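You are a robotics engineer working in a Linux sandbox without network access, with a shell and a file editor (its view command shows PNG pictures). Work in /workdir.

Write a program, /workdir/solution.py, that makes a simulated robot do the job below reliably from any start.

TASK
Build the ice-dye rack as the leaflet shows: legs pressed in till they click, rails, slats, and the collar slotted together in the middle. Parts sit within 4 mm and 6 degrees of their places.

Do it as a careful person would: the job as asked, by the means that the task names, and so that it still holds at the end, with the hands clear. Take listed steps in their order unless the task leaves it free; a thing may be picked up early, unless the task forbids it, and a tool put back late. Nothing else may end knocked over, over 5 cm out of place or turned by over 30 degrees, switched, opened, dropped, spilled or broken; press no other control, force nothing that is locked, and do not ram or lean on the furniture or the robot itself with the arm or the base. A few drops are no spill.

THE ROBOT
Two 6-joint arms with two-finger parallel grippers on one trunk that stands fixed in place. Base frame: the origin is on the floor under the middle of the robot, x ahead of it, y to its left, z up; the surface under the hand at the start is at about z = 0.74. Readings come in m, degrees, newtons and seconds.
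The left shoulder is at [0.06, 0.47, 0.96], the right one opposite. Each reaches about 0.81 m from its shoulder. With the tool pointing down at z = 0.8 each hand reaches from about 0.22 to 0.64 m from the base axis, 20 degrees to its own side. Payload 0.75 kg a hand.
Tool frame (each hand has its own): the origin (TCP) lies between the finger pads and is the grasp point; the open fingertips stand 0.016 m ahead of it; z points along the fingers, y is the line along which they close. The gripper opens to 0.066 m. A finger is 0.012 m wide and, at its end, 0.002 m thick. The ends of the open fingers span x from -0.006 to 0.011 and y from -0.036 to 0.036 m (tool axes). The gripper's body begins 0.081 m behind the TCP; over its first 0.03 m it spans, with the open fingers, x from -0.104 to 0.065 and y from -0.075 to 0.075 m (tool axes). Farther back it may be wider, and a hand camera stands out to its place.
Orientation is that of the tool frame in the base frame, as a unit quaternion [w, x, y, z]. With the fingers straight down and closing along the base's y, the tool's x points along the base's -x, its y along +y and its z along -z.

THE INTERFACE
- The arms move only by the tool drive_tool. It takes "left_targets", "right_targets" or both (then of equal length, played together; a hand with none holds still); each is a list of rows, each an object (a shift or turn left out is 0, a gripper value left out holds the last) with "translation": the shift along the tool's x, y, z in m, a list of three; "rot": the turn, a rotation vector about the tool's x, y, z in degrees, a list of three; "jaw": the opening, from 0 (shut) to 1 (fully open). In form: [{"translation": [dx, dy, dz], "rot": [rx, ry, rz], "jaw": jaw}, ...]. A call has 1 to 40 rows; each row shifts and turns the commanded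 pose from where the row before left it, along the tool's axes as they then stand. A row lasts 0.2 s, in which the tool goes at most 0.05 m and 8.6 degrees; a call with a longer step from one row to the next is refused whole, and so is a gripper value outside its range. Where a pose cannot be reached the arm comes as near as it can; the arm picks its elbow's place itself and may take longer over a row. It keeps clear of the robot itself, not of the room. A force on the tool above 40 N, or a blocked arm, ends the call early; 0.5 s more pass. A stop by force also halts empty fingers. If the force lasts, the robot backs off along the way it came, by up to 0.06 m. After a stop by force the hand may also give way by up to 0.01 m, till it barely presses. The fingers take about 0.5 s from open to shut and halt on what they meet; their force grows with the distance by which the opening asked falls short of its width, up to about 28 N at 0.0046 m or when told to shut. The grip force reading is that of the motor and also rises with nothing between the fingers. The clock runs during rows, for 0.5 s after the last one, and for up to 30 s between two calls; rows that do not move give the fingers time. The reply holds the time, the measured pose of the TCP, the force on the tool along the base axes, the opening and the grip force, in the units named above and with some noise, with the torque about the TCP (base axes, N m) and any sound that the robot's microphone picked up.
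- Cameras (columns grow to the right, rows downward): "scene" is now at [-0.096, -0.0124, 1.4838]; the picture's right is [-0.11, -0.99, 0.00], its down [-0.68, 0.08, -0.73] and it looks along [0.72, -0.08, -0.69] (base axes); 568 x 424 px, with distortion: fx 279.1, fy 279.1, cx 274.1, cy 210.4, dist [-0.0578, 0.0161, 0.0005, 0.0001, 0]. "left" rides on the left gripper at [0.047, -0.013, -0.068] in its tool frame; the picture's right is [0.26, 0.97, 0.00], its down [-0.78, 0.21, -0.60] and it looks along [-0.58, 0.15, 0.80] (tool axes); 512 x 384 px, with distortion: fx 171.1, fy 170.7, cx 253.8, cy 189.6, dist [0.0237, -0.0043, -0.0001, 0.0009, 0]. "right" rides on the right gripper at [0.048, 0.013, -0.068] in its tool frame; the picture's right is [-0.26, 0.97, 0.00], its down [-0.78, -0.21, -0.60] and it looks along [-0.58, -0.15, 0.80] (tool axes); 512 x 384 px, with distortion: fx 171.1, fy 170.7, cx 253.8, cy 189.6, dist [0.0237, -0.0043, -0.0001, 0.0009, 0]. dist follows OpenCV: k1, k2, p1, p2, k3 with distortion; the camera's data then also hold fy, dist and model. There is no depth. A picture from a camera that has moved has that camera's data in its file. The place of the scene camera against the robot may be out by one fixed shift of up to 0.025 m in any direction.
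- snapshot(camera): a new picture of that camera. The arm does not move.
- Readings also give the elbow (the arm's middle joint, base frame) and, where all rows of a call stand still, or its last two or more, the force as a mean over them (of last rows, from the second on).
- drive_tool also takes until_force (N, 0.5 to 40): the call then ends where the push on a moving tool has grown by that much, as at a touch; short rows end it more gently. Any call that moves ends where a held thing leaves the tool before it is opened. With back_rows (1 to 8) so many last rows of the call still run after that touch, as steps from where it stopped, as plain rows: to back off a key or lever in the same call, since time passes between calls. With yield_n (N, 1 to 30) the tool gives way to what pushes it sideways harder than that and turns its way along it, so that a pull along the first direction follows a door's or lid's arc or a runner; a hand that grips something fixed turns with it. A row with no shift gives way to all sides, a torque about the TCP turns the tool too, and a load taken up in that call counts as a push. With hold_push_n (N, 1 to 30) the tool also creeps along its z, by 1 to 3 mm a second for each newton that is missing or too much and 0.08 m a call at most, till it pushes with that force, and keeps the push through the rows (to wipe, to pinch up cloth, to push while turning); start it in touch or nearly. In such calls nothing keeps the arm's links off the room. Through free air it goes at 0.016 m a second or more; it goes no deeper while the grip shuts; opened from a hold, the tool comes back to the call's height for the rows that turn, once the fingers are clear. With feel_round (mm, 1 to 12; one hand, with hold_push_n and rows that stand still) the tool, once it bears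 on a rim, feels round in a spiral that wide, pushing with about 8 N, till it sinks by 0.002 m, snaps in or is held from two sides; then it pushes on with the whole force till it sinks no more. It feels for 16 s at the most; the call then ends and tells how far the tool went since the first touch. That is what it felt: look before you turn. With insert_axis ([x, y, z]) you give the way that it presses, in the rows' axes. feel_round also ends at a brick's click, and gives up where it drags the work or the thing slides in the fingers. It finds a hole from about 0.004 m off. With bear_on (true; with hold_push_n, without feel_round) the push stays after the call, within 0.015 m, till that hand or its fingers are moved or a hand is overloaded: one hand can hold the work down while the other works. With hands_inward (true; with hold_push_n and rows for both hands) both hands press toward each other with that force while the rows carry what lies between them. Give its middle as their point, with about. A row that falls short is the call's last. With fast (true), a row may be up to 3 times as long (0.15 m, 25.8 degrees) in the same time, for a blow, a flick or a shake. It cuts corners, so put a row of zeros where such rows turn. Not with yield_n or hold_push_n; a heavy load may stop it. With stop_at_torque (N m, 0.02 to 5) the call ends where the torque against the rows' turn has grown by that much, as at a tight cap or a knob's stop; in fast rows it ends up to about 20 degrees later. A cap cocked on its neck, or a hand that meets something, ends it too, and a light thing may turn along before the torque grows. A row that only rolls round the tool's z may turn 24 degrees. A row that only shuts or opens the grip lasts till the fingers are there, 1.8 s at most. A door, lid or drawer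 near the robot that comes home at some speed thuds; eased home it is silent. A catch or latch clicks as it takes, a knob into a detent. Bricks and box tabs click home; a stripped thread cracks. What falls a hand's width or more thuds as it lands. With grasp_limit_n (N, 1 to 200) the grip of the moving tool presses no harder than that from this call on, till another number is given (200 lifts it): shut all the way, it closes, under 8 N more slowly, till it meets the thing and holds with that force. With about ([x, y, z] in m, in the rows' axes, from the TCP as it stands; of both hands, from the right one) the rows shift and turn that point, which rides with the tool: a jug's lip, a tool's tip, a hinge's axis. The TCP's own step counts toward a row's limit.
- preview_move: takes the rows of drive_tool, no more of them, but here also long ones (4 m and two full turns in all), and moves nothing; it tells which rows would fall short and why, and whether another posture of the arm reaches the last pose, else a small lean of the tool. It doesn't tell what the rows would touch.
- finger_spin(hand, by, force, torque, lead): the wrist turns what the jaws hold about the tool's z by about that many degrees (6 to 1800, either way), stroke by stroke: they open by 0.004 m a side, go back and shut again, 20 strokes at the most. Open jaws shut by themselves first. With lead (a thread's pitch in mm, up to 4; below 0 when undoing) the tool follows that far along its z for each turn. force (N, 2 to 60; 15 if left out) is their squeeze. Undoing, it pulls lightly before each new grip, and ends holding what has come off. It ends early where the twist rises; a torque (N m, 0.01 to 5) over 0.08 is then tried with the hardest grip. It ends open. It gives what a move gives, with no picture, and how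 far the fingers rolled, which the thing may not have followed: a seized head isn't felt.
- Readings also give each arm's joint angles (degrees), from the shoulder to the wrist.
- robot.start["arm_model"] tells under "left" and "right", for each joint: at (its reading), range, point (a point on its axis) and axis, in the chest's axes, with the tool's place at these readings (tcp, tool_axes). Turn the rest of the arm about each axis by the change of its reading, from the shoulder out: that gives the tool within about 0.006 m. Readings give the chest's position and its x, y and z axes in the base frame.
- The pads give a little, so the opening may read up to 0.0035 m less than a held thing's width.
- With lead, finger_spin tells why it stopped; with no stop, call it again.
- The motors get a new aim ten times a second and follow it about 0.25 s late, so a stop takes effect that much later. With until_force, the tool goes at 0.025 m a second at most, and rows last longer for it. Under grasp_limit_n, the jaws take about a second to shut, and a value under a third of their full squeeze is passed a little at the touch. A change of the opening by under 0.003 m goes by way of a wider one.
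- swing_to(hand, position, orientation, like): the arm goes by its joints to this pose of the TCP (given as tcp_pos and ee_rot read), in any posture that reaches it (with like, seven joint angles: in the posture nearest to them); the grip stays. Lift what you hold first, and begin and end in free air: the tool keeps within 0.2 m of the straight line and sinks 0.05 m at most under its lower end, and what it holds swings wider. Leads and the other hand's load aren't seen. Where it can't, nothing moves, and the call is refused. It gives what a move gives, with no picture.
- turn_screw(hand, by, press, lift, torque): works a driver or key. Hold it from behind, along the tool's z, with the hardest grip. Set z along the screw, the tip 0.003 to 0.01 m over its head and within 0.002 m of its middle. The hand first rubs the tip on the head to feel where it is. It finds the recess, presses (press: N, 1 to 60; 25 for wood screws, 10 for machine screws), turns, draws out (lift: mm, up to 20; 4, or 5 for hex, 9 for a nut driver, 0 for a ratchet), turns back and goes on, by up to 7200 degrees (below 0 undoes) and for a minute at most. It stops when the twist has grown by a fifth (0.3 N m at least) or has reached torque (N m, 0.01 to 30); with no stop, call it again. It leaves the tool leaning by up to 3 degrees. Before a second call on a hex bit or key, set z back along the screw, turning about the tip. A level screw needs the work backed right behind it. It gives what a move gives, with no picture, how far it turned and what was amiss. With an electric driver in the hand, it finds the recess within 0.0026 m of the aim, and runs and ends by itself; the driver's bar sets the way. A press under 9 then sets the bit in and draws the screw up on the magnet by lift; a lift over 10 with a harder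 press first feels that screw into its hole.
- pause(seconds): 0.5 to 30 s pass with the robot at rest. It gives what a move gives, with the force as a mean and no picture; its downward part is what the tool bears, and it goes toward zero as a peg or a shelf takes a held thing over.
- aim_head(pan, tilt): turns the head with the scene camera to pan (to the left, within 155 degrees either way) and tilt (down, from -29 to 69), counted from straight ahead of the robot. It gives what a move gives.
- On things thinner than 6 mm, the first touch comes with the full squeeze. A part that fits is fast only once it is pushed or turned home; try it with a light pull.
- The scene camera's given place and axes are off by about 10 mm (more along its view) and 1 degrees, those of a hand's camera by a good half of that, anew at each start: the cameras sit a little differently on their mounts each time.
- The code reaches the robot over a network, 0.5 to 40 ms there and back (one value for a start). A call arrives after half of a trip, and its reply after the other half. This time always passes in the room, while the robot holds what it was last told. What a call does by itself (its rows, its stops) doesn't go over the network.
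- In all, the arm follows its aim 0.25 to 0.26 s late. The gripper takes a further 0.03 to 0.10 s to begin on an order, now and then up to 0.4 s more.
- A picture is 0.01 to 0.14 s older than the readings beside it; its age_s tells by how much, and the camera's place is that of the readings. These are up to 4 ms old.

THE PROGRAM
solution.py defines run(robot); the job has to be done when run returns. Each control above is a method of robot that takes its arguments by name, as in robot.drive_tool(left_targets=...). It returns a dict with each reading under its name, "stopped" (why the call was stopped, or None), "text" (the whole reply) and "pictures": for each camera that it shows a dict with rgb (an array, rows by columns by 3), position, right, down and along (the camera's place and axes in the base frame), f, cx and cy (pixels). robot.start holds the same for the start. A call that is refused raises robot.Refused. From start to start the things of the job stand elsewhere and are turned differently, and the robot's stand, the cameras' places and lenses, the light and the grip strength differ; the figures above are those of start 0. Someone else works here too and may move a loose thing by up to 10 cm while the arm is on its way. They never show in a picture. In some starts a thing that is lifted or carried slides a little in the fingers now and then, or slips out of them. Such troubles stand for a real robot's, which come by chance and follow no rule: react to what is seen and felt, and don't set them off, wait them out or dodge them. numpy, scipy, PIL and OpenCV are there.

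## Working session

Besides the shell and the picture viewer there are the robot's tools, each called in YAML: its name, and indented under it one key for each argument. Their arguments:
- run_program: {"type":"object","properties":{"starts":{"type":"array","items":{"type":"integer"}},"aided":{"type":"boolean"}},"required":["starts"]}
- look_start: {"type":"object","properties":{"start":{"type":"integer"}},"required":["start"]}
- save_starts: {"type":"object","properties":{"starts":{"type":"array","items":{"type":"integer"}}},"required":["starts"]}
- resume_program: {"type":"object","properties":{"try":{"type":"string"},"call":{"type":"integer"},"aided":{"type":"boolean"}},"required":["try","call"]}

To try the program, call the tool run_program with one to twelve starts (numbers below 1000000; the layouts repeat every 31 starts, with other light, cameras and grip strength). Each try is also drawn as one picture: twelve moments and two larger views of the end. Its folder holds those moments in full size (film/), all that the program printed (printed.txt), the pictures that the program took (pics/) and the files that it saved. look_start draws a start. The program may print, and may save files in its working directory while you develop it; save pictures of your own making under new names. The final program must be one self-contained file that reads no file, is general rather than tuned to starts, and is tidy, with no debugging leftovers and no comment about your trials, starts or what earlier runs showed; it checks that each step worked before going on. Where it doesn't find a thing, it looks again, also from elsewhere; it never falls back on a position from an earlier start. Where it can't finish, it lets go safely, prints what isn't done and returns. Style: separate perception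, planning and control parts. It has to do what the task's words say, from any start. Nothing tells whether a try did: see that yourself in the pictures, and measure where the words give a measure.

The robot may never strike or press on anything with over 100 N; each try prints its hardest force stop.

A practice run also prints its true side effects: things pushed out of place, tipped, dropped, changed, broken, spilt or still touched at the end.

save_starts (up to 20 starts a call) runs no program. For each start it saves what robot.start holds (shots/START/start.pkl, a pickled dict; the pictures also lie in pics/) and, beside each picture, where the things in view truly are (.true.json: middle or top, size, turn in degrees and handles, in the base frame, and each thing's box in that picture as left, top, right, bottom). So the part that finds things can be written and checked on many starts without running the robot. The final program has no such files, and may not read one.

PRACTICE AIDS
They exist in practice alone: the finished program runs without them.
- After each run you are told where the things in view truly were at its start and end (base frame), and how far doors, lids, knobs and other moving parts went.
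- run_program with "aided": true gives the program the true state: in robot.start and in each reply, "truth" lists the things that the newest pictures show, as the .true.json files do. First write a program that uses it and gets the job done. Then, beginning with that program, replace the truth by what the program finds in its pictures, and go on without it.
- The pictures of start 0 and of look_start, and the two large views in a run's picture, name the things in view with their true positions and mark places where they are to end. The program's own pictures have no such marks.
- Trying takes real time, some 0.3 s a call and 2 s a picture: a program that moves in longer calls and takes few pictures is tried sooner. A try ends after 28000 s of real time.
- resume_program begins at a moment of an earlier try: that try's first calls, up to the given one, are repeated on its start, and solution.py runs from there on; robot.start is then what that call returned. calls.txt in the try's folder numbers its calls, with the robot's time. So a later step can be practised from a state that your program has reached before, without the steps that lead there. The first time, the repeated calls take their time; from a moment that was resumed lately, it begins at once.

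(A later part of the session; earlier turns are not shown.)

```bash
cd /workdir && cat src/j_job.py
```

```text
# ======================================================================================
# The job
# ======================================================================================
class Builder:
    """Does one move at a time, each chosen from what is known to be done so far."""
    SURVEY = [(0.34, 0.30, 0.96, 0, 0), (0.50, 0.31, 0.94, 0, 15), (0.44, 0.08, 0.94, 20, 15)]
    TABLE_POINTS = [(0.32, 0.0), (0.33, -0.3), (0.5, -0.5), (0.68, -0.32), (0.5, -0.25), (0.66, 0.0), (0.48, 0.0),
                    (0.33, 0.3), (0.5, 0.25), (0.68, 0.3), (0.5, 0.45)]
    TOLERANCE = {'rail': (2.4, 1.6), 'slat': (2.0, 1.2), 'long wall': (1.8, 2.0), 'short wall': (2.6, 2.5)}  # mm, degrees
    MOVES, SEARCHES, STOPS = 150, 3, 8

    def __init__(self, robot):
        self.robot, self.belief = robot, Belief(robot.start)
        self.eyes, self.planner, self.motion = Eyes(robot, self.belief), Planner(self.belief), Motion(robot, self.belief)
        self.skills = Skills(self.belief, self.eyes, self.planner, self.motion)
        self.seats = leaflet_seats(self.belief.pan)
        self.rng = np.random.default_rng(0)
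        self.surveyed = self.reviewed = self.pan_goal = None
        self.pan_moves = self.rethinks = 0
        self.redone, self.losses = collections.Counter(), collections.Counter()

    def build(self):
        """A stop, or a calculation that has no answer, ends the move at hand; only many in a row end the job."""
        stops = 0
        for _ in range(self.MOVES):
            try:
                if stops == self.STOPS or not self.next_move():
                    return
                stops = 0
            except (Stopped, ValueError):
                self.reviewed, stops = None, stops + 1
                with contextlib.suppress(Stopped):
                    self.skills.recover()

    def next_move(self):
        """Does the next thing that is due. Returns False when nothing is left that can be done."""
        belief, seats = self.belief, self.open_seats()
        step = seats[0].step if seats else None
        doubtful = [part for part in belief.parts if part.seat and not self.in_place(part, part.seat, 2.0)]
        if not self.surveyed:
            self.survey()
        elif belief.held():
            self.put_down(belief.held())
        elif self.motion.pops:
            self.unclick(self.motion.pops.pop())
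        elif doubtful:
            self.confirm(doubtful[0], doubtful[0].seat, 2.0)
        elif belief.board.lost or any(part.lost and part.local is not None for part in belief.parts) or belief.pan.lost:
            return self.search()
        elif self.reviewed != (step,) and step != self.seats[0].step:
            self.review(step)
        elif seats:
            return (self.arrange_pan() or self.clear_rack(seats[0]) or self.free_shut_in(seats) or any(map(self.space_walls, seats))
                    or self.fill([seat for seat in seats if seat.step == step]) or self.rethink())
        else:
            return False
        return True

    def open_seats(self):
        taken = [part.seat for part in self.belief.parts]
        return [seat for seat in self.seats if seat not in taken]

    # ---- finding the parts ---------------------------------------------------------
    def survey(self):
        """A look from the head, then closer ones from both hands, which also show how each arm is off."""
        motion, eyes = self.motion, self.eyes
        self.robot.aim_head(pan=0, tilt=50)
        for hand in HANDS:
            motion.anchor(hand)
        self.skills.draw_in()
        self.skills.park(*HANDS)
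        eyes.sweep('scene', COUNTS)
        for place in self.SURVEY:
            for group in [HANDS] if place[1] > 0.2 else [HANDS[:1], HANDS[1:]]:
                goals = {hand: tool_pose(hand, *(place if hand in group else Skills.PARKED)) for hand in HANDS}
                motion.follow({hand: [motion.joints(hand, T)] for hand, T in goals.items()}, FULL_OPENING, rest=2)
                for hand, data in [(hand, eyes.shoot(hand)) for hand in group]:
                    eyes.study(hand, data, self.belief.parts, list(COUNTS)[1:])
        self.surveyed = True
        self.search()

    def search(self):
        """Looks for missing parts where they were last seen, from the head, and then all over the table."""
        belief = self.belief
        lost = [part for part in belief.parts[1:] if part.lost and part.local is not None]
        last_seen = [belief.pose(part)[:3, 3] for part in lost]
        self.losses.update(lost)
        elusive = [part for part in lost if self.losses[part] % 2 == 0 and part is not belief.pan]
        for part in elusive:
            belief.mislay(part)
        for point in last_seen + [None] + last_seen + [np.array([x, y, BOARD_TOP]) for x, y in self.TABLE_POINTS]:
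            if not belief.missing():
                break
            if point is None:
                self.skills.park(*HANDS)
                self.eyes.sweep('scene', belief.missing())
            else:
                views = list(itertools.islice(self.planner.viewpoints(point, 0.24), 3))
                for hand, T in views and [views[self.rng.integers(len(views)) if belief.vain_searches or elusive else 0]]:
                    self.skills.visit(hand, T)
                    self.eyes.sweep(hand, belief.missing())
        for part in belief.parts[2:]:
            if part.lost:
                belief.forget(part)
        belief.vain_searches = belief.vain_searches + 1 if belief.missing() else 0
        return not (belief.pan.lost or belief.board.lost) or belief.vain_searches < self.SEARCHES

    def rethink(self):
        """With no move at hand, looks at everything afresh and allows for moving the pan again."""
        self.rethinks += 1
        if self.rethinks > self.SEARCHES:
            return False
        for part in self.belief.loose(self.open_seats()[0].kind):
            self.belief.loosen(part, self.belief.wander(part))
            self.inspect(part)
        self.pan_moves, self.reviewed = 0, None
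        return self.search()

    # ---- checking ------------------------------------------------------------------
    def in_place(self, part, seat, grace=0.0):
        """Whether a part is believed to sit in its seat. A leg has clicked, which is proof enough.

        The marks are well inside what is allowed; they come nearer to it for a seat that has been done over.
        """
        if part.kind == 'leg':
            return True
        shift, turn = self.planner.off_seat(part, seat)
        marks = np.minimum(np.add(self.TOLERANCE[part.kind], (grace, grace / 2)), 3.1) + 0.25 * self.redone[seat]
        return not part.lost and shift < min(3.6, marks[0]) * MM and turn < min(5, marks[1]) * DEG

    def unclick(self, point):
        """A pop was heard with a hand at point: the nearest leg no longer counts as pressed in."""
        legs = [leg for leg in self.belief.of_kind('leg') if leg.seat]
        for leg in sorted(legs, key=lambda leg: norm(self.belief.pose(leg)[:3, 3] - point))[:1]:
            leg.seat = None
            self.belief.attach(leg, None)
            self.belief.loosen(leg, self.belief.wander(leg))
            self.inspect(leg)

    def inspect(self, part, sides=1):
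        """Looks at a part till it has shown well from so many sides, trying two more at the most."""
        for hand, T in itertools.islice(self.planner.viewpoints(self.belief.pose(part)[:3, 3], 0.2), sides + 2):
            self.skills.visit(hand, T)
            match = self.eyes.sweep(hand).matches.get(part)
            sides -= bool(match and match.clear and match.seen > 0.35)
            if not sides:
                return

    def confirm(self, part, seat, grace):
        """Takes a fresh look at a part that seems to be off its seat, and acts if it is."""
        belief = self.belief
        if part.lost:
            belief.shift(part, belief.pose(seat.base) @ seat.nearest(part.local))
        belief.loosen(part, belief.wander(part))
        belief.pin(part, seat.base, seat.nearest(part.local), seat.grip() / 100)
        self.inspect(part, 2)
        if self.planner.off_seat(part, seat)[1] < self.TOLERANCE[part.kind][1] * DEG:
            belief.pin(part, seat.base, seat.nearest(part.local), seat.grip())
        if not self.in_place(part, seat, grace):
            self.reseat(part, seat)

    def reseat(self, part, seat):
        """Eases a part into its seat if it is near enough; otherwise it counts as loose from now on."""
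        belief, planner = self.belief, self.planner
        self.redone[seat] += 1
        easy = planner.can_ease(part, seat) and self.redone[seat] % 4
        plan = planner.direct(part, planner.spots(part), Seat(part.kind, belief.pose(part))) if easy else NO_PLAN
        if not plan.pick:
            part.seat = None
            belief.attach(part, None)
        elif way := self.skills.ease_in(part, plan.pick, seat):
            self.accept(part, seat, self.skills.release(part, way, seat))

    def review(self, step):
        """Looks the rack over from two sides before the next step is begun."""
        belief = self.belief
        built = [part for part in belief.parts if part.seat]
        for part in built:
            if part.kind != 'leg':
                belief.loosen(part, 0.01 * belief.wander(part))
        top = max(belief.pose(part)[2, 3] for part in built)
        for hand, T in itertools.islice(self.planner.viewpoints(np.r_[belief.pose(belief.pan)[:2, 3], top], 0.21), 2):
            self.skills.visit(hand, T)
            self.eyes.sweep(hand)
        self.reviewed = (step,)

    # ---- building ------------------------------------------------------------------
    def arrange_pan(self):
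        """Brings the pan within easy reach, first clearing its way. Returns whether that took a move."""
        belief, planner, pan = self.belief, self.planner, self.belief.pan
        if self.pan_moves == 0:
            self.pan_goal = planner.pan_place(self.open_seats())
        self.pan_moves += 1
        if self.pan_goal is not None and self.pan_moves < 12 and differs(belief.pose(pan), self.pan_goal, 14, 180):
            lane = np.vstack([apply(T, pan.shape.corners) for T in (belief.pose(pan), self.pan_goal)])
            for part in planner.in_the_way(self.pan_goal):
                if self.move(planner.aside(part, planner.spots(part), belief.pose(part)[:2, 3], [lane])):
                    return True
            plan = planner.direct(pan, planner.spots(pan), Seat('pan', self.pan_goal))
            if plan.pick:
                self.skills.drag_pan(plan)
                self.inspect(pan)
                return True
        self.pan_goal = None
        return False

    def clear_rack(self, seat):
        """Sets aside the topmost thing on the rack that isn't due yet. Returns whether there was one."""
        belief, planner = self.belief, self.planner
        early = [part for part in belief.things() if part.seat and part.seat.step > seat.step]
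        early += [part for part in belief.loose() if part.kind != seat.kind and planner.over_pan(part)]
        early.sort(key=lambda part: (-belief.pose(part)[2, 3] - 0.01 * (part.kind == 'short wall')))
        return any(self.move(planner.aside(part, planner.spots(part), belief.pose(part)[:2, 3])) for part in early)

    def free_shut_in(self, seats):
        """Fetches a part that the growing rack would shut in. Returns whether there was one."""
        belief, planner = self.belief, self.planner
        for part in planner.shut_in(seats):
            if self.move(planner.aside(part, planner.spots(part), (0.38, math.copysign(0.33, belief.pose(part)[1, 3])))):
                return True
        return False

    def space_walls(self, seat):
        """Rights a long wall if the two stand too wide or narrow for this seat. Returns whether that took a move."""
        excess = {wall: abs(slot[0]) / MM - 46 for wall, slot in self.planner.slots(seat).items()}
        if len(excess) < 2 or abs(sum(excess.values())) < 2.4 + 0.5 * sum(self.redone[wall.seat] for wall in excess):
            return False
        wall = max(excess, key=lambda wall: abs(excess[wall]))
        self.reseat(wall, wall.seat)
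        return True

    def fill(self, seats):
        """Fills one of the seats: with a part that lies on the rack if there is one, else the farthest seat first."""
        belief, planner = self.belief, self.planner
        loose = belief.loose(seats[0].kind)
        for parts, order in (([part for part in loose if planner.over_pan(part)], 1), (loose, -1)):
            if parts:
                middle = np.mean([belief.pose(part)[:3, 3] for part in parts], 0)
                for seat in sorted(seats, key=lambda seat: order * norm(planner.goal(seat)[:3, 3] - middle)):
                    if self.move(planner.choose(parts, seat)):
                        return True
        return any(self.move(planner.make_room(part)) for part in loose)

    def move(self, plan):
        """Carries a plan out as far as it goes; next time, other grasps are preferred. Returns False if there is no plan."""
        if plan.pick:
            self.planner.mishaps[plan.part, plan.pick.grasp] += 0.3
            if self.skills.pick_up(plan.part, plan.pick):
                self.deliver(plan.part, plan.seat)
            if plan.part.lost:
                self.planner.mishaps[plan.part, plan.pick.grasp] += 0.7
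                self.reviewed = None
        return bool(plan.pick)

    def deliver(self, part, seat):
        """Takes the held part to a seat, by way of the other hand if need be, and lets go of it there."""
        skills, misses = self.skills, 0
        for _ in range(7):
            plan = self.planner.transfer(part, skills.holding(part), seat) if skills.still_held(part) else NO_PLAN
            if not plan.pick or misses == (2 if part.kind == 'slat' else 4) or self.belief.pan.lost and seat.base:
                return
            if plan.taker:
                skills.hand_over(part, plan)
                continue
            offset = self.rng.normal(size=6) * (MM, MM, 0, 0, 0, 0.4 * DEG) * (misses > 1)
            if skills.lower(part, plan.place, seat, offset):
                view = skills.release(part, plan.place, seat)
                return self.accept(part, seat, view) if seat.base else None
            misses += 1
            self.belief.loosen(self.belief.pan, 0.03 * self.belief.wander(self.belief.pan))
            self.belief.loosen(part, 0.2 * self.belief.wander(part))

    def accept(self, part, seat, view):
        """Has a part that was just let go of confirmed, unless it is plainly seen to sit well."""
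        match = view.matches.get(part)
        if part.kind != 'leg' and not (match and match.good and self.in_place(part, seat)):
            self.confirm(part, seat, 0.4)
        if not self.open_seats():
            self.reviewed = None

    def put_down(self, part):
        """Sets a held part down on a free place."""
        plan = self.planner.aside(part, self.skills.holding(part), self.belief.pose(part)[:2, 3])
        if plan.pick:
            self.deliver(part, plan.seat)
        if self.belief.held():
            self.skills.let_go(part)

    def finish(self):
        """Lets go, takes the hands clear, and says what isn't done."""
        with contextlib.suppress(Stopped):
            if self.belief.held():
                self.put_down(self.belief.held())
            self.skills.park(*HANDS)
        undone = collections.Counter(seat.kind for seat in self.open_seats())
        print('Not done: ' + ', '.join(f'{count} x {kind}' for kind, count in undone.items()) if undone else 'The rack is built.')


def run(robot):
    builder = Builder(robot)
    try:
        builder.build()
    except Exception as error:
        print(f'Cannot go on: {error!r}')
    builder.finish()
```

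```bash
cd /workdir && cat src/e_belief.py src/f_sight.py | cut -c1-170
```

```text
# ======================================================================================
# Perception, part 2: one Kalman filter over the cameras, the arms and the parts
# ======================================================================================
SWIVEL = collections.defaultdict(lambda: 7.0, leg=2.8)  # degrees by which a held part may turn between the pads


class Part:
    """A thing on the table. Its pose is kept relative to its parent: None (the room), a hand, or the pan.

    A lost part didn't show where it was expected; it stays an obstacle there until it is found or forgotten.
    One without sightings can't be tracked, only found afresh.
    """

    def __init__(self, kind, rows):
        self.kind, self.shape, self.rows = kind, SHAPES[kind], rows
        self.parent = self.local = None
        self.lost = True
        self.sightings = 0
        self.seat = None


class Belief:
    """The estimated errors of the scene camera and both arms, the parts' poses, and their joint covariance."""

    def __init__(self, start):
        self.arms = {hand: Arm(start, hand) for hand in HANDS}
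        self.rows = {'scene': slice(0, 6), 'left': slice(6, 36), 'right': slice(36, 66)}
        self.errors = np.zeros(66)
        kinds = [kind for kind, count in COUNTS.items() for _ in range(count + SPARES.get(kind, 0))]
        self.parts = [Part(kind, slice(66 + 6 * i, 72 + 6 * i)) for i, kind in enumerate(kinds)]
        self.board, self.pan = self.parts[:2]
        self.P = np.diag(np.r_[np.zeros(6), Arm.DOUBT, Arm.DOUBT, np.zeros(6 * len(kinds))] ** 2)
        self.P[:6, :6] = spread(np.array([15, 15, 25]), 1.0, camera_pose(start['pictures']['scene'])[:3, :3])
        self.q, self.gap, self.seen_at = {}, {}, {}
        self.vain_searches = 0
        self.read(start)

    def read(self, reading):
        for hand in HANDS:
            self.q[hand] = self.arms[hand].inverse(read_pose(reading, hand))
            self.gap[hand] = max(0.0, reading[hand + '_finger_gap'])
        self._cache = {}

    def error(self, hand):
        return self.errors[self.rows[hand]]

    def pose(self, thing):
        return self.locate(thing)[0]

    def locate(self, thing):
        """The pose of a hand or a part, and the Jacobian from the filter's state to its nudge."""
        if thing not in self._cache:
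            T, J = np.eye(4), np.zeros((6, len(self.P)))
            if thing in HANDS:
                T, J[:, self.rows[thing]] = self.arms[thing].true_pose(self.q[thing], self.error(thing))
            elif thing is not None:
                T, J = self._child(thing.parent, thing.local, thing.rows)
            self._cache[thing] = T, J
        return self._cache[thing]

    def _child(self, parent, local, rows):
        base, J = self.locate(parent)
        T = base @ local
        J = lever(T[:3, 3] - base[:3, 3]) @ J
        J[:, rows] += both(base[:3, :3])
        return T, J

    def camera(self, name, given):
        if name == 'scene':
            return self._child(None, nudged(given, self.errors[self.rows[name]]), self.rows[name])
        end = self.rows[name].stop
        return self._child(name, nudged(self.arms[name].mount, self.error(name)[Arm.MOUNT]), slice(end - 6, end))

    def relative(self, located, origin):
        """The pose of one located thing and the Jacobian of its nudge as seen from another."""
        (T, J), (base, J_base) = located, origin
        return T, J - lever(T[:3, 3] - base[:3, 3]) @ J_base

    def doubt(self, thing, origin):
        """The covariance of thing's pose relative to origin, in the room's axes."""
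        J = self.relative(self.locate(thing), self.locate(origin))[1]
        return J @ self.P @ J.T

    def loosen(self, part, covariance):
        """Adds doubt, given in the room's axes, to a part's pose."""
        turn = both(self.pose(part.parent)[:3, :3])
        self.P[part.rows, part.rows] += turn.T @ covariance @ turn

    def wander(self, part):
        """How far a part may have been jogged, or have slid in the fingers."""
        T = self.pose(part)
        if part.parent in HANDS:
            tool = self.pose(part.parent)
            arm = lever(T[:3, 3] - tool[:3, 3])
            return arm @ spread(np.array([5, 0.2, 5]), np.array([0.6, SWIVEL[part.kind], 0.4]), tool[:3, :3]) @ arm.T
        if part is self.pan:
            return spread(np.array([8, 8, 0.1]), np.array([0.02, 0.02, 3]))
        if part.kind == 'leg':
            return spread(6, np.array([5, 5, 0.1]), T[:3, :3])
        if part.parent is None and apply(T, part.shape.corners)[:, 2].min() < BOARD_TOP + 0.012:
            return spread(np.array([7, 7, 1.5]), np.array([1.2, 1.2, 4]))
        return spread(np.array([8, 5, 3]), np.array([4, 2.5, 4]), T[:3, :3])

    def age(self, hand):
        """The arm's local error is only as well known as the posture is near that of the last picture."""
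        keep = math.exp(-norm(self.q[hand] - self.seen_at.get(hand, self.q[hand])) / (30 * DEG))
        self.seen_at[hand] = self.q[hand]
        rows = np.arange(len(self.P))[self.rows[hand]][Arm.SLACK]
        self.errors[rows] *= keep
        self.P[rows] *= keep
        self.P[:, rows] *= keep
        self.P[rows, rows] += (1 - keep ** 2 + 0.04) * Arm.DOUBT[Arm.SLACK] ** 2
        self._cache = {}

    def put(self, part, T, covariance, parent=None):
        """Starts a part afresh at a pose in its parent's frame."""
        part.parent, part.local = parent, T
        self.P[part.rows] = self.P[:, part.rows] = 0
        self.P[part.rows, part.rows] = covariance
        self._cache = {}

    def forget(self, part):
        self.put(part, None, np.zeros((6, 6)))
        part.lost, part.seat, part.sightings = True, None, 0

    def mislay(self, part):
        """The part isn't where it was taken to be. It has to be found afresh, first near that place."""
        x, y, _ = self.pose(part)[:3, 3]
        self.put(part, flat_pose(x, y, BOARD_TOP, 0), spread(20, 5))
        part.lost, part.seat, part.sightings = True, None, 0

    def drop_doubles(self):
        """Where two entries have come to mean the same part, forgets the less trusted one."""
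        for part in sorted(self.loose(), key=lambda part: part.sightings):
            if any(other is not part and not other.lost and coincide(part.shape, self.pose(part), self.pose(other))
                   for other in self.of_kind(part.kind)):
                self.forget(part)

    def attach(self, part, parent):
        """From now on the part rides with parent."""
        origin = self.locate(parent)
        T, J = self.relative(self.locate(part), origin)
        F = np.eye(len(self.P))
        F[part.rows] = both(origin[0][:3, :3]).T @ J
        self.P = F @ self.P @ F.T
        part.parent, part.local = parent, inv(origin[0]) @ T
        self._cache = {}

    def shift(self, part, T):
        """Moves a part's estimate to T and leaves its covariance."""
        part.local = inv(self.pose(part.parent)) @ T
        self._cache = {}

    def fuse(self, predict, measured, information, pull=np.zeros(6)):
        """Iterated update by a measured pose. predict() gives the expected pose and its Jacobian."""
        total = np.zeros(len(self.P))
        for _ in range(3):
            expected, H = predict()
            cross_covariance = self.P @ H.T
            gain = cross_covariance @ np.linalg.inv(np.eye(6) + information @ H @ cross_covariance)
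            step = gain @ (information @ (difference(measured, expected) + H @ total) + pull) - total
            total += step
            self._correct(step)
            if np.abs(step).max() < 0.003:
                break
        self.P -= gain @ information @ cross_covariance.T
        self.P = (self.P + self.P.T) / 2

    def _correct(self, step):
        self.errors += step[:len(self.errors)]
        for part in self.parts:
            if part.local is not None:
                part.local = nudged(part.local, step[part.rows])
        self._cache = {}

    def pin(self, thing, origin, T, information):
        """Fuses the knowledge that thing lies at T in origin's frame; information is in origin's axes."""
        def predict():
            base = self.locate(origin)
            placed, J = self.relative(self.locate(thing), base)
            return inv(base[0]) @ placed, both(base[0][:3, :3]).T @ J

        self.fuse(predict, T, information)

    def of_kind(self, kind):
        return [part for part in self.parts if part.kind == kind]

    def loose(self, kind=None):
        """The parts that lie about, neither seated nor held."""
        return [part for part in self.parts[2:] if kind in (None, part.kind)
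                and not part.lost and part.seat is None and part.parent not in HANDS]

    def things(self):
        """The pan and every part that may be in the way of a hand."""
        return [part for part in self.parts[1:] if part.local is not None and part.parent not in HANDS]

    def held(self):
        return next((part for part in self.parts if part.parent in HANDS), None)

    def is_fast(self, part):
        return part is self.board or (part.kind == 'leg' and part.seat is not None)

    def can_vanish(self, part):
        """Whether a poor match may mean that the part has gone: not so with what is held, clicked in or built upon."""
        if part is self.pan:
            return not any(rail.seat and not rail.lost for rail in self.of_kind('rail'))
        return part.parent not in HANDS and not self.is_fast(part)

    def missing(self):
        """The kinds of which not all parts are known."""
        return [kind for kind, count in COUNTS.items() if sum(not part.lost for part in self.of_kind(kind)) < count]


# ======================================================================================
# Perception, part 3: matching the models to a picture, and finding parts afresh
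# ======================================================================================
QUARTER_X, QUARTER_Y = rot(EX * math.pi / 2), rot(EY * math.pi / 2)
RESTING = {
    'leg': [np.eye(3), QUARTER_Y, QUARTER_Y.T],
    'slat': [np.eye(3)],
    'rail': [np.eye(3), QUARTER_X, QUARTER_X.T, QUARTER_X @ QUARTER_X],
    'long wall': [np.eye(3), QUARTER_X, QUARTER_X.T, QUARTER_X @ QUARTER_X],
    'short wall': [np.eye(3), QUARTER_X, QUARTER_X.T, QUARTER_X @ QUARTER_X],
    'pan': [np.eye(3)],
    'board': [np.eye(3)]}
PASS_MARK = {'green': 0.6, 'blue': 0.62, 'orange': 0.62, 'white': 0.55, 'dark': 0.58, 'plain': 0.5, 'grey': 0.4}
CLEAR_MARK = {'green': 0.72, 'blue': 0.77, 'orange': 0.74, 'white': 0.85, 'dark': 0.7, 'plain': 0.68, 'grey': 0.6}
FIND_MARK = {'green': (0.7, 0.5), 'blue': (0.7, 0.5), 'orange': (0.68, 0.5), 'white': (0.88, 0.88), 'dark': (0.7, 0.65),
             'plain': (0.58, 0.4), 'grey': (0.45, 0.3)}


class Match:
    """A shape fitted to a picture's edges, starting from the pose T with covariance S.

    A passable or good fit can refine what is expected; only a clear one can overturn it.
    """

    def __init__(self, view, shape, T, S, blockers=(), covered=True):
        self.picture, self.camera, self.inward = view.picture, view.camera, view.inward
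        self.shape, self.cover = shape, view.cover if covered else None
        self.blockers = view.in_front(shape, T, blockers)
        self.pose, self.score, self.surprise = T, 0.0, 0.0
        self.clear = self.good = self.passable = False
        edges = self._edges(T)
        self.seen, self.size = edges.rim.sum() / max(edges.possible, 1), edges.weight.clip(0, 1)[edges.rim].sum()
        if self.size < 12:
            return
        root, total = square_root(S), np.zeros(6)
        motion = image_motion(view.picture, view.camera, apply(view.inward @ T, edges.local), T[:3, 3])
        blur = math.sqrt(np.mean((np.einsum('ni,nij->nj', edges.normal, motion) @ root) ** 2) * 6)
        if blur > 1.6:
            total = best_overlay([edges], [motion], root, view.rng)
            edges = None
        for reach in (4, 3, 2, 2):
            self.pose = nudged(T, total)
            edges = edges or self._edges(self.pose)
            if edges.count < 10:
                return
            step, moved = self._refine(edges, reach if blur > 0.8 else 2, root, total)
            total, self.edges, edges = total + step, edges, None
            if moved < 0.35:
                break
        self.pose = nudged(T, total)
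        self.surprise = norm(np.linalg.lstsq(root, total, rcond=1e-4)[0])
        self.clear = self.score > CLEAR_MARK[shape.colour] and self.balance > 0.5 and self.surprise < 5.5
        self.good = self.score > PASS_MARK[shape.colour] and self.balance > 0.3
        fair = self.score > 0.75 * PASS_MARK[shape.colour] and self.balance > 0.2 and self.surprise < 3.5
        mirrors_its_ground = shape.colour == 'dark' and self.score > 0.3 and self.surprise < 2
        self.passable = self.good or fair or mirrors_its_ground

    def _edges(self, T):
        return Edges(self.picture, self.shape, self.inward @ T, self.blockers, self.cover)

    def _refine(self, edges, reach, root, total):
        """Robust least squares for a nudge and a swelling of the outline; returns the nudge and its size in pixels."""
        offsets, quality = edges.search(reach)
        arms = edges.local @ self.pose[:3, :3].T
        pull = edges.gradient(apply(self.inward @ self.pose, edges.local)) @ self.camera[:3, :3].T
        J = np.c_[pull, cross(arms, pull), edges.rim]
        prior = np.zeros((7, 7))
        prior[:6, :6], prior[6, 6] = root @ root.T, 0.2 ** 2
        start, step = np.r_[total, 0], np.zeros(7)
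        trust = edges.weight * quality / 0.5 ** 2 / max(1.0, edges.weight.sum() / 150)
        for width in (reach * 0.8, reach * 0.5, 0.8, 0.6):
            weight = trust / (1 + ((offsets - J @ step) / width) ** 2) ** 2
            information = J.T @ (J * weight[:, None])
            step = np.linalg.solve(np.eye(7) + prior @ information, prior @ (J.T @ (weight * offsets)) - start)
        rest = offsets - J @ step
        gradient = J.T @ (weight * rest) + information[:, 6] * step[6]
        share = information[:6, 6] / (information[6, 6] + 1 / prior[6, 6])
        self.information = information[:6, :6] - np.outer(share, information[6, :6])
        self.pull = gradient[:6] - share * gradient[6]
        hits = (np.abs(rest) < 0.9) * ramp(quality, 0.1, 0.35)
        worth = edges.weight.clip(0, 1) * np.where(edges.rim, 1, 0.3)
        self.score = float(hits @ worth / (worth.sum() + 3))
        ways = edges.normal[edges.rim] * np.sqrt(worth[edges.rim])[:, None]
        met, every = ways.T @ (ways * hits[edges.rim, None]) + 2 * np.eye(2), ways.T @ ways + 2 * np.eye(2)
        self.balance = float(np.linalg.eigvals(np.linalg.solve(every, met)).real.min())
        return step[:6], float(np.abs(J[:, :6] @ step[:6]).max())


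class View:
    """One picture, taken by the camera called name, at work on the belief."""

    def __init__(self, belief, name, data):
        self.belief, self.name, self.picture = belief, name, Picture(data)
< truncated lines 309-435 >
...r not match.good or match.surprise > 5.5):
                moved = belief.wander(part)
                wider = Match(self, part.shape, T, S + moved, self._blockers(part))
                if wider.clear and wider.score > match.score + (-0.05 if match.surprise > 5.5 else 0.08 * match.passable):
                    belief.loosen(part, moved)
                    match = wider
            self.matches[part] = match
            loose = part.parent is None and part.seat is None and len(RESTING[part.kind]) > 1
            if loose and self.name != 'scene' and match.seen > 0.6 and match.score < 0.82:
                other = self._other_posture(part, match)
                if other:
                    self._adopt(part, other)
                    continue
            close = self.name != 'scene' and norm(T[:3, 3] - self.camera[:3, 3]) < 0.2 + part.shape.radius
            if match.good or (match.passable and close and not part.lost):
                self._accept(part, match)
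                part.lost = False
                part.sightings += int(match.seen > 0.4)
            elif match.seen > 0.45 and belief.can_vanish(part) and (close or match.score < 0.3):
                part.lost = True
        belief.drop_doubles()

    def detect(self, kind):
        """Looks for the lost parts of a kind anywhere in the picture."""
        belief, tried = self.belief, []
        while any(part.lost for part in belief.of_kind(kind)):
            best, (evidence, free) = None, self._evidence(kind)
            for centre, yaw in self._seeds(kind, evidence, free, tried):
                tried.append(centre)
                ranges = np.linspace(0.92, 1.06, 8) if kind == 'board' else (1.0,)
                matches = [self._try(kind, T, scale=scale) for T in self._postures(kind, centre, yaw) for scale in ranges]
                best = max((m for m in matches if self._credible(m, evidence * free) and self._on_table(kind, m.pose[:3, 3])),
                           key=lambda m: m.rank, default=None)
                if best:
                    break
            if best is None:
                return
            lost = [part for part in belief.of_kind(kind) if part.lost]
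            self._adopt(min(lost, key=lambda p: 0.15 if p.local is None else norm(belief.pose(p)[:3, 3] - best.pose[:3, 3])), best)

    def _adopt(self, part, match):
        """Starts a part afresh from a find; only its resting height and level count as known beforehand."""
        if part is self.belief.pan and part.local is not None and match.pose[:3, 0] @ part.local[:3, 0] < 0:
            match.start, match.pose = (T @ flat_pose(0, 0, 0, math.pi) for T in (match.start, match.pose))
        upright_leg = part.kind == 'leg' and match.start[2, 2] > 0.9
        self.belief.put(part, match.start, match.doubt + spread(np.array([150, 150, 0]), EZ * 20 * (not upright_leg)))
        self._accept(part, match)
        part.lost, part.sightings, part.seat, self.matches[part] = False, 1, None, match

    def _other_posture(self, part, tracked):
        """A fresh fit of the part, resting on any side, if that is clearly better than the tracked fit."""
        T = self.belief.pose(part)
        long_axis = T[:3, 0] if part.kind != 'leg' else T[:3, 2] if abs(T[2, 2]) < 0.7 else T[:3, 3] - self.camera[:3, 3]
        postures = self._postures(part.kind, T[:3, 3], math.atan2(long_axis[1], long_axis[0]))
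        matches = [self._try(part.kind, other, part) for other in postures]
        best = max((m for m in matches if m.clear and m.seen > 0.6 and not self._sunk(m)), key=lambda m: m.rank, default=None)
        if best and best.rank > self._rank(tracked) + 0.04:
            return best

    def _sunk(self, match):
        """Whether a fit puts a part deeper into the board or the table than the camera's own doubt explains."""
        board, J = self.belief.board, self._located()[1]
        on_board = not board.lost and (np.abs(apply(inv(self.belief.pose(board)), match.pose[:3, 3])) < board.shape.half - 0.01)[:2].all()
        floor = (BOARD_TOP if on_board else TABLE) - 5 * MM - 2 * math.sqrt(J[2] @ self.belief.P @ J[2])
        return self.name in HANDS and match.shape is not board.shape and apply(match.pose, match.shape.corners)[:, 2].min() < floor

    def _rank(self, match):
        """A fit's score, with favour for upright postures where the picture is coarse or shows the part edge-on."""
        eye = inv(match.pose)[:3, :] @ self.camera[:, 3]
        coarse, edge_on = norm(eye) / self.picture.focal[0] / MM, ramp(abs(unit(eye)[1]), 0.35, 0.15)
        favour = (0.02 + 0.04 * coarse) * (match.pose[2, 2] > 0.9) - (0.03 + 0.25 * edge_on) * (match.pose[2, 2] < -0.9)
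        return match.score + favour + 0.1 * math.log(min(match.size + 1, 60))

    def _try(self, kind, T, part=None, scale=1.0):
        """Fits a kind of part that may rest at about T, beginning at scale times its distance from the camera."""
        heading, sight = rot(EZ * yaw_of(T)), T[:3, 3] - self.camera[:3, 3]
        if kind in ('board', 'pan'):
            doubt = spread(np.array([10, 10, 0.3]), np.array([0.03, 0.03, 2.5]))
        elif kind == 'leg' and T[2, 2] > 0.9:
            doubt = spread(np.array([7, 7, 5]), np.array([0.7, 0.7, 0.1]))
        elif kind == 'leg':
            doubt = spread(np.array([4, 7, 8]), np.array([12, 5, 0.1]), T[:3, :3])
        else:
            doubt = spread(np.array([10, 7, 5]), np.array([4, 2.5, 4]), heading)
        J = lever(sight) @ self._located()[1]
        match = Match(self, SHAPES[kind], shifted(T, sight * (scale - 1)), doubt + J @ self.belief.P @ J.T, self._blockers(part))
        match.start, match.doubt, match.rank = T, doubt, self._rank(match)
        return match

    def _credible(self, match, evidence):
        """Whether a new find is clear, has the right colour inside, and leaves room for what is known already."""
        score, balance = np.array(FIND_MARK[match.shape.colour]) - 0.05 * min(3, self.belief.vain_searches)
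        if not match.good or match.seen < 0.6 or match.score < score or match.balance < balance or self._sunk(match):
            return False
        edges = match.edges
        inside = sample(evidence, (edges.uv - 1.4 * edges.normal)[edges.rim]).mean()
        if match.shape.colour == 'dark':
            axis = apply(self.inward @ match.pose, np.linspace(-0.026, 0.016, 9)[:, None] * EZ)
            inside = min(inside - 0.05, sample(evidence, self.picture.project(axis)).mean() + 0.05)
        return (match.shape.colour == 'plain' or inside > 0.55) and not any(
            coincide(p.shape, match.pose, self.belief.pose(p)) for p in self.belief.parts if not p.lost and p.shape is match.shape)

    def _on_table(self, kind, points):
        """Whether points lie where a part of that kind can be: on the table, and not behind the leaflet."""
        if self.belief.board.lost:
            return np.ones(np.shape(points)[:-1], bool)
        x, y, _ = np.moveaxis(apply(inv(self.belief.pose(self.belief.board)), points), -1, 0)
        if kind == 'pan':
            return (np.abs(x) < 0.12) & (np.abs(y) < 0.3)
        return (x > (-0.196 if kind == 'leg' else -0.21)) & (x < np.where(np.abs(y) < 0.21, 0.205, 0.3)) & (y > -0.58) & (y < 0.53)

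    def _postures(self, kind, centre, yaw):
        """The ways in which a part may rest where the line of sight through centre meets its support."""
        eye, belief = self.camera[:3, 3], self.belief
        supports = [BOARD_TOP if kind in ('board', 'pan') else BOARD_TOP - 2 * MM]
        for part in belief.parts:
            if part.seat is not None and not part.lost and part.kind in ('rail', 'slat', 'long wall'):
                top = belief.pose(part)[2, 3] + part.shape.half[2]
                spot = eye + (centre - eye) * (top + 0.01 - eye[2]) / (centre[2] - eye[2])
                if norm(spot[:2] - belief.pose(belief.pan)[:2, 3]) < 0.15 and min(abs(top - z) for z in supports) > 0.01:
                    supports.append(top)
        for support, R in itertools.product(supports, RESTING[kind]):
            height = support + np.abs(R[2]) @ SHAPES[kind].half * (kind != 'board')
            yield pose(eye + (centre - eye) * (height - eye[2]) / (centre[2] - eye[2]), rot(EZ * yaw) @ R)

    def _board_level(self):
        """The board's brightness, or that of the whole picture if little of the board shows."""
        picture, board = self.picture, self.belief.board
        mask = np.zeros(self.busy.shape, np.uint8)
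        if not board.lost:
            picture.paint(mask, apply(self.inward @ self.belief.pose(board), board.shape.hulls[0]))
        levels = picture.level[(mask > 0) & (picture.neutral > 0.5) & ~self.busy]
        return np.median(levels if len(levels) > 1000 else picture.level[~self.cover])

    def _evidence(self, kind):
        """For each pixel, how much it looks like a part of that kind, and whether it is still unaccounted for."""
        picture, belief, colour = self.picture, self.belief, SHAPES[kind].colour
        taken = self.busy.astype(np.uint8)
        size = 2 * round(picture.focal[0] * 0.016 / max(0.06, self.camera[2, 3] - BOARD_TOP)) + 3
        if colour in picture.maps:
            evidence = picture.maps[colour]
        elif colour == 'plain':
            evidence = ramp(picture.level - self._board_level(), 0.02, 0.2) * picture.neutral
        elif colour == 'dark':
            hat = cv2.morphologyEx(picture.level, cv2.MORPH_BLACKHAT, np.ones((size, size), np.uint8))
            evidence = ramp(hat, 0.25, 0.6) * ramp(self._board_level() - picture.level, 0.45, 0.8)
            evidence *= 1 - np.max([picture.maps[tint] for tint in ('blue', 'green', 'orange')], 0)
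        else:
            hat = cv2.morphologyEx(picture.level, cv2.MORPH_TOPHAT, np.ones((size, size), np.uint8))
            ground = cv2.medianBlur((picture.level * 45).clip(0, 255).astype(np.uint8), min(4 * size + 1, 99)) / 45
            evidence = ramp(np.minimum(hat, picture.level - ground), 0.04, 0.18) * picture.neutral
        for part in belief.parts:
            if not part.lost and (part.kind == kind or (part.kind, kind) == ('pan', 'slat')):
                for hull in part.shape.hulls[:-1] if part is belief.pan else part.shape.hulls:
                    picture.paint(taken, apply(self.inward @ belief.pose(part), hull))
        return evidence.astype(np.float32), cv2.dilate(taken, np.ones((3, 3), np.uint8)) == 0

    def _seeds(self, kind, evidence, free, tried):
        """Places and headings at which a view from above shows a bar of the part's size, best first."""
        large = kind in ('board', 'pan')
        cell, level = (0.005 if large else 0.003), (BOARD_TOP if kind == 'board' else BOARD_TOP + 0.013)
        xs, ys = np.arange(0.15, 0.85, cell), np.arange(-0.75, 0.75, cell)
        grid = np.stack(np.broadcast_arrays(xs[None], ys[:, None], level), -1)
        points = apply(self.inward, grid)
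        uv = self.picture.project(points)
        valid = self.picture.inside(uv) & (points[..., 2] > 0.03) & (sample(free.astype(np.float32), uv) > 0.5)
        if self.name != 'scene':
            valid &= np.linalg.norm(points, axis=2) < (0.6 if large else 0.42)
        top, valid = sample(evidence, uv) * valid, valid.astype(np.float32)
        best, heading = np.zeros(top.shape, np.float32), np.zeros(top.shape)
        for yaw in np.arange(-12, 13, 3) * DEG if kind == 'board' else np.arange(0, 180, 15 if kind == 'leg' else 5) * DEG:
            kernels = bar_kernels(kind, round(yaw, 4), cell)
            inner, outer = (cv2.filter2D(top, -1, k, borderType=cv2.BORDER_CONSTANT) for k in kernels)
            if large:
                shown = [cv2.filter2D(valid, -1, k, borderType=cv2.BORDER_CONSTANT) for k in kernels]
                response = (inner / (shown[0] + 1e-3) - outer / (shown[1] + 1e-3)) * shown[0] * (np.minimum(*shown) > 0.4)
            else:
                step = np.round(np.array([math.sin(yaw), math.cos(yaw)]) * 2 * SHAPES[kind].half.max() / cell).astype(int)
                runs_on = np.maximum(np.roll(inner, step, (0, 1)), np.roll(inner, -step, (0, 1)))
                response = inner - 0.7 * outer - 0.4 * runs_on * (kind == 'leg')
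            heading[response > best] = yaw
            best = np.maximum(best, response)
        best *= self._on_table(kind, grid)
        for centre in tried:
            best[np.linalg.norm(grid - centre, axis=2) < 0.012] = 0
        for _ in range(9):
            index = np.unravel_index(best.argmax(), best.shape)
            if best[index] < (0.03 if large else 0.16):
                return
            yield grid[index], heading[index]
            offset = (grid - grid[index]) @ rot(EZ * heading[index])
            best[(np.abs(offset[..., 0]) < 0.6 * SHAPES[kind].half.max()) & (np.abs(offset[..., 1]) < 0.016)] = 0


@functools.lru_cache(maxsize=None)
def bar_kernels(kind, yaw, cell):
    """Averaging kernels for the inside of a part seen from above and for a band around it."""
    length, width, band = {'board': (170, 410, 20), 'pan': (135, 100, 15), 'leg': (26, 8, 10), 'slat': (90, 6, 10)}.get(
        kind, (SHAPES[kind].half[0] / MM, 12, 0))
    steps = np.arange(-1.0, 1.001, 1 / math.ceil(math.hypot(length + 20, width + 20) * MM / cell))
    x, y = np.meshgrid(*[steps * (len(steps) // 2) * cell / MM] * 2)
    along, across = np.abs(x * math.cos(yaw) + y * math.sin(yaw)), np.abs(y * math.cos(yaw) - x * math.sin(yaw))
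    outside = np.maximum(along - length, across - width)
    inner = ramp(outside, 1.5, -1.5) * (outside > -max(20, 2 * band))
    outer = (outside > 3) & (along < length + max(band, 12) + 3) & (across < width + band + 3 * (band > 0))
    return [(k / k.sum()).astype(np.float32) for k in (inner, outer)]


class Eyes:
    """Takes pictures and works them into the belief."""

    def __init__(self, robot, belief):
        self.robot, self.belief = robot, belief

    def shoot(self, camera):
        return self.robot.snapshot(camera=camera)['pictures'][camera]

    def study(self, camera, data, parts, search=()):
        view = View(self.belief, camera, data)
        if camera in HANDS:
            view.align()
        view.track(parts)
        for kind in search:
            view.detect(kind)
        return view

    def sweep(self, camera, search=()):
        """Refits all that is known, and looks for parts of the kinds named."""
        return self.study(camera, self.shoot(camera), self.belief.parts, search)

    def look(self, hand, *first):
        """A close look: the parts named, then the pan and the nearest others."""
        belief, here = self.belief, self.belief.pose(hand)[:3, 3]
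        others = [p for p in belief.things() if not p.lost and p not in first and p is not belief.pan]
        others.sort(key=lambda p: p.shape.clearance(apply(inv(belief.pose(p)), [here]))[0])
        return self.study(hand, self.shoot(hand), list(first) + [belief.pan] * (belief.pan not in first) + others[:5])
```

```bash
cd /workdir && cat src/i_skills.py
```

```text
# ======================================================================================
# Control, part 2: taking, handing over, lowering and letting go
# ======================================================================================
def tool_pose(hand, x, y, z, inward=0, pitch=0):
    """A pose on the hand's own side, with the fingers turned inward and pitched forward from straight down."""
    side = 1 if hand == 'left' else -1
    return pose((x, side * y, z), rot(EZ * -side * inward * DEG) @ rot(EY * -pitch * DEG) @ TOOL_DOWN)


def differs(A, B, shift, turn):
    """Whether two poses differ by more than so many mm or degrees."""
    change = difference(A, B)
    return norm(change[:3]) > shift * MM or norm(change[3:]) > turn * DEG


class Approach:
    """A hand's way to a goal. tool(level) is its pose level short of the goal; points() ride with the tool.

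    The soft joints are most exact in small steps that all go one way, so it never steps back.
    An upward force of more than TOUCH newtons is more than their friction accounts for.
    """
    TOUCH = 5.0

    def __init__(self, motion, hand, tool, points):
        self.motion, self.hand, self.tool, self.points = motion, hand, tool, points
        self.level, self.up = 0.0, unit((tool(1) - tool(0.5))[:3, 3])

    def _offsets(self):
        return apply(self.motion.belief.pose(self.hand), self.points()) - apply(self.tool(self.level), self.points())

    def height(self):
        return self.level + float((self._offsets() @ self.up).mean())

    def beside(self):
        return float(np.linalg.norm(cross(self._offsets(), self.up), axis=1).max())

    def jump(self, level, opening=None):
        self.level = level
        self.motion.line(self.hand, self.tool(level), opening, rest=1)

    def creep(self, low, step=3 * MM, slack=np.inf):
        """Steps on to the level low, and till the hand is within slack of it. Returns False at a touch."""
        stalls = 0
        while stalls < 5 and (self.level > low or self.height() > low + slack):
            height = self.height()
            self.level = min(self.level, max(low, min(self.level, height) - step, height - step - 4 * MM))
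            self.motion.steer(self.hand, self.tool(self.level))
            if self.motion.upthrust(self.hand) * self.up[2] > self.TOUCH:
                return False
            stalls = stalls + 1 if self.height() > height - 0.5 * MM else 0
        return True

    def settle(self, tolerance, tries=3):
        """Steers on the spot till the hand is in line."""
        for _ in range(tries):
            if self.beside() > tolerance:
                self.level = min(self.level, self.height())
                self.motion.steer(self.hand, self.tool(self.level))
        return self.beside() <= tolerance


class Skills:
    PARKED = (0.40, 0.398, 1.0, 12)
    PUSHES = {'leg': (4, 7, 10, 13, 16, 19), 'rail': (3,), 'slat': (), 'long wall': (), 'short wall': (2, 4, 8)}

    def __init__(self, belief, eyes, planner, motion):
        self.belief, self.eyes, self.planner, self.motion = belief, eyes, planner, motion
        self.grasp = None

    # ---- moving --------------------------------------------------------------------
    def travel(self, hand, T, opening=None, rest=1):
        self.motion.anchor(hand)
        self.motion.forget_trim(hand)
        self.motion.follow({hand: self.planner.route(hand, self.motion.joints(hand, T))}, opening, rest)
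        self.motion.anchor(hand)

    def park(self, *hands):
        for hand in sorted(hands, key=lambda hand: -self.belief.pose(hand)[2, 3]):
            T = tool_pose(hand, *self.PARKED)
            if differs(self.belief.pose(hand), T, 40, 25):
                self.travel(hand, T, rest=0)

    def draw_in(self):
        """A left arm that is turned outward may have the airer between it and the table."""
        if self.belief.q['left'][0] > 5 * DEG:
            self.park('right')
            self.eyes.sweep('scene', ['board'])
            for q in [] if self.belief.board.lost else self.planner.way_in():
                self.motion.follow({'left': [q]})

    def visit(self, hand, T):
        """Takes an open hand to a place to look from."""
        self.park(OTHER[hand])
        self.travel(hand, T, FULL_OPENING, rest=2)

    def lift(self, hand, height, pace=0.015):
        self.motion.forget_trim(hand)
        self.motion.line(hand, shifted(self.belief.pose(hand), EZ * height), pace=pace)

    def recover(self):
        """After a stop: sees what is still held, frees the other fingers, and lifts low hands clear."""
        belief = self.belief
        self.motion.rest(HANDS[0], 3)
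        part = belief.held()
        holder = part.parent if part and self.still_held(part) else None
        for hand in sorted(HANDS, key=lambda hand: hand == holder):
            if hand != holder:
                self.motion.grip(hand, belief.gap[hand] / MM + 12)
            if belief.pose(hand)[2, 3] < 0.93:
                self.lift(hand, 0.06)

    # ---- taking --------------------------------------------------------------------
    def take(self, part, way):
        """Closes a hand on the part, looking twice on the way. Fails if the part isn't as the plan had it."""
        belief, motion, hand = self.belief, self.motion, way.hand
        planned = belief.pose(part)

        def tool(gap):
            return way.backed_off(belief.pose(part), gap)

        def as_planned():
            self.eyes.look(hand, part)
            return not part.lost and not differs(belief.pose(part), planned, 12, 10)

        wide = next((o for o in (FULL_OPENING, 48) if o > way.opening and self.planner.room(tool(0.06), o, part) > 8 * MM), way.opening)
        self.travel(hand, tool(0.07), wide)
        if not as_planned():
            return False
        approach = Approach(motion, hand, tool, lambda: [EZ * 0.012])
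        approach.jump(0.026, way.opening)
        if as_planned():
            if approach.creep(0.014, 6 * MM):
                approach.settle((way.opening - way.grasp.width) * MM / 5)
                approach.creep(0, 5 * MM, slack=2.5 * MM)
            if -4.5 * MM < approach.height() < SHORTFALL[part.kind] and approach.beside() < 4.5 * MM:
                excess = motion.grip(hand, 0) - way.grasp.width
                if -5 < excess < 2:
                    return True
                motion.grip(hand, way.opening)
                if excess < 0 and part.parent not in HANDS:
                    belief.mislay(part)
            belief.loosen(part, belief.wander(part))
            self.planner.mishaps[part, way.grasp] += 0.7
        motion.forget_trim(hand)
        motion.line(hand, way.backed_off(planned, 0.07))
        return False

    def hold(self, part, way):
        """The closed fingers centre and square the part; along them it stays as it was."""
        belief, grasp = self.belief, way.grasp
        change = difference(inv(belief.pose(way.hand)) @ way.backed_off(belief.pose(part), 0), np.eye(4))
        local = nudged(np.eye(4), change * (1, 0, 1, 0, 1, 0)) @ inv(way.symmetry @ grasp.T)
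        arm, unsure = lever(local[:3, 3]), 1 if grasp.start is grasp.T else 2.5
        doubt = spread(np.array([1.0, 0.2, unsure]), np.array([0.5, 0.22 * SWIVEL[part.kind] * unsure, 0.3]))
        belief.put(part, local, arm @ doubt @ arm.T, way.hand)
        part.seat = None
        self.grasp = Grasp(inv(local), way.symmetry[:3, :3] @ grasp.approach, grasp.width, slacks=grasp.slacks)

    def holding(self, part):
        """The held part as a source for the planner."""
        self.grasp.T = self.grasp.start = inv(part.local)
        return [Held(part.parent, self.grasp)]

    def still_held(self, part):
        """Whether the fingers still stand on the part; if not, it counts as lost below the hand."""
        if part.parent in HANDS and self.belief.gap[part.parent] / MM < self.grasp.width - 5:
            self.belief.mislay(part)
        return part.parent in HANDS

    def pick_up(self, part, way):
        self.park(OTHER[way.hand])
        if not self.take(part, way):
            return False
        self.hold(part, way)
        self.lift(way.hand, 0.06, pace=0.012)
        return self.still_held(part)

    def hand_over(self, part, plan):
        belief, motion, giver, grasp = self.belief, self.motion, part.parent, self.grasp
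        self.travel(giver, plan.meeting @ inv(part.local))
        motion.steer(giver, plan.meeting @ inv(part.local), rest=2)
        belief.loosen(part, 0.1 * belief.wander(part))
        self.eyes.look(giver, part)
        if self.still_held(part) and self.take(part, plan.taker):
            away = -belief.pose(part)[:3, :3] @ grasp.approach
            self.hold(part, plan.taker)
            motion.grip(giver, grasp.width + grasp.slacks[0][0])
            motion.forget_trim(giver)
            motion.line(giver, shifted(belief.pose(giver), away * 0.06))
            self.park(giver)
        else:
            self.planner.mishaps[part, plan.taker.grasp] += 0.3
            self.park(plan.taker.hand)

    def drag_pan(self, plan):
        """Pinches the pan's rim and slides the pan over the board."""
        belief, motion, pan, hand = self.belief, self.motion, self.belief.pan, plan.pick.hand
        self.park(OTHER[hand])
        if not self.take(pan, plan.pick):
            return
        start, way = belief.pose(hand), (plan.seat.T - belief.pose(pan))[:3, 3] * (1, 1, 0)
        with contextlib.suppress(Stopped):
            motion.line(hand, shifted(start, way + EZ * MM), pace=0.006, rest=1)
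        motion.relax(hand)
        belief.shift(pan, shifted(belief.pose(pan), (belief.pose(hand) - start)[:3, 3] * (1, 1, 0)))
        belief.loosen(pan, belief.wander(pan))
        motion.grip(hand, plan.pick.opening)
        self.lift(hand, 0.09)

    # ---- placing -------------------------------------------------------------------
    def way_down(self, part, way, seat, offset=np.zeros(6)):
        """The held part's way into a seat. Once it is guided, it takes what guides it along to the right place."""
        def tool(height):
            T = blend(self.belief.pose(seat.base) @ seat.T, self.planner.goal(seat), ramp(height, 4 * MM, 11 * MM))
            return nudged(T @ way.symmetry, offset + np.r_[EZ * height, 0, 0, 0]) @ inv(part.local)

        return Approach(self.motion, way.hand, tool, lambda: apply(part.local, part.shape.corners))

    def lower(self, part, way, seat, offset):
        """Lines the part up over its seat and lets it down. If it doesn't get home, it is lifted clear again."""
        belief, motion, hand = self.belief, self.motion, way.hand
        approach = self.way_down(part, way, seat, offset)
        hover = approach.tool(seat.entry + HOVER)
        self.travel(hand, hover)
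        belief.loosen(part, 0.1 * belief.wander(part))
        self.eyes.look(hand, belief.pan, part)
        if not self.still_held(part) or belief.pan.lost or differs(approach.tool(seat.entry + HOVER), hover, 25, 8):
            return False
        approach.jump(seat.entry + 0.021)
        if not seat.base:
            approach.creep(0, 6 * MM, slack=2 * MM)
            return self.still_held(part)
        self.eyes.look(hand, belief.pan)
        with contextlib.suppress(Stopped):
            if (self.fit if seat.entry else self.stand)(part, seat, approach):
                return self.still_held(part)
        motion.relax(hand)
        self.lift(hand, seat.entry + 0.015 - approach.height(), pace=0.008)
        return False

    def stand(self, part, seat, approach):
        """Brings a part that nothing guides down onto its place; a few times over, if it comes out beside it."""
        for tolerance in np.array([0.9, 1.1, 1.3, 2.0]) * MM:
            if approach.creep(4 * MM):
                approach.settle(tolerance, 2)
                approach.creep(MM, slack=2 * MM)
            if approach.beside() < tolerance or approach.height() > 5 * MM:
                break
            if tolerance < 2 * MM:
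                approach.jump(0.016)
        return approach.height() < 5 * MM and approach.beside() < 2.5 * MM

    def fit(self, part, seat, approach):
        """Lets a part down into what guides it, and home. Returns whether it got there."""
        self.motion.sounds.clear()
        if approach.creep(seat.entry + 3 * MM):
            if not approach.settle(1.3 * MM) and not approach.settle(3 * MM, 1):
                return False
            free = approach.creep(3 * MM)
            if part.kind == 'leg' and approach.height() < seat.guided:
                approach.jump(-2 * MM)
            elif free:
                approach.settle(1.5 * MM, 2)
                approach.creep(-1.5 * MM, slack=2.7 * MM)
        return self.press(part, seat, approach)

    def press(self, part, seat, approach):
        """Pushes a part harder and harder, as far as its kind allows, till it is home: a leg, till it clicks."""
        def home(slack):
            return 'snap' in self.motion.sounds if part.kind == 'leg' else approach.height() < slack

        for force in self.PUSHES[part.kind]:
            if home(3 * MM) or (force > 7 and approach.height() > seat.guided):
                break
            self.motion.bear(part.parent, force, self.belief.pose(part)[:3, 3])
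        return home(3.5 * MM if part.kind == 'rail' else seat.guided)

    def ease_in(self, part, way, seat):
        """Takes a part that sits nearly right and slides it into place. Returns how it is held, or None."""
        self.park(OTHER[way.hand])
        if self.take(part, way):
            symmetry = inv(seat.T) @ seat.nearest(inv(self.belief.pose(seat.base)) @ self.belief.pose(part))
            self.hold(part, way)
            way = Way(way.hand, self.grasp, symmetry, 0.0, way.opening)
            approach = self.way_down(part, way, seat)
            approach.level = approach.height()
            with contextlib.suppress(Stopped):
                approach.creep(MM)
                approach.settle(0.9 * MM, 6)
                self.press(part, seat, approach)
            return way

    def release(self, part, way, seat):
        """Lets go, draws the hand up, and looks whether the part has settled where it should."""
        belief, motion, hand = self.belief, self.motion, way.hand
        motion.relax(hand)
        belief.attach(part, seat.base)
        belief.loosen(part, 0.1 * belief.wander(part))
        belief.loosen(belief.pan, 0.02 * belief.wander(belief.pan))
        if seat.base:
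            part.seat = seat
            belief.pin(part, seat.base, seat.nearest(part.local), seat.grip())
        motion.grip(hand, way.opening)
        self.lift(hand, 0.06)
        motion.follow({hand: []}, FULL_OPENING, rest=2)
        return self.eyes.look(hand, belief.pan, part)

    def let_go(self, part):
        """The last resort for a part with no place to go: it is lowered where the hand parks, and let go of."""
        hand = part.parent
        self.park(hand)
        bodies = (part.shape, part.local), (make_gripper(66), np.eye(4))
        with contextlib.suppress(Stopped):
            for _ in range(20):
                gap = min(self.planner.gap_to_things(shape, self.belief.pose(hand) @ T, [], 0.06) for shape, T in bodies)
                if gap < 0.012:
                    break
                self.lift(hand, 0.008 - gap)
        self.motion.grip(hand, FULL_OPENING)
        self.belief.mislay(part)
        self.lift(hand, 0.08)
```

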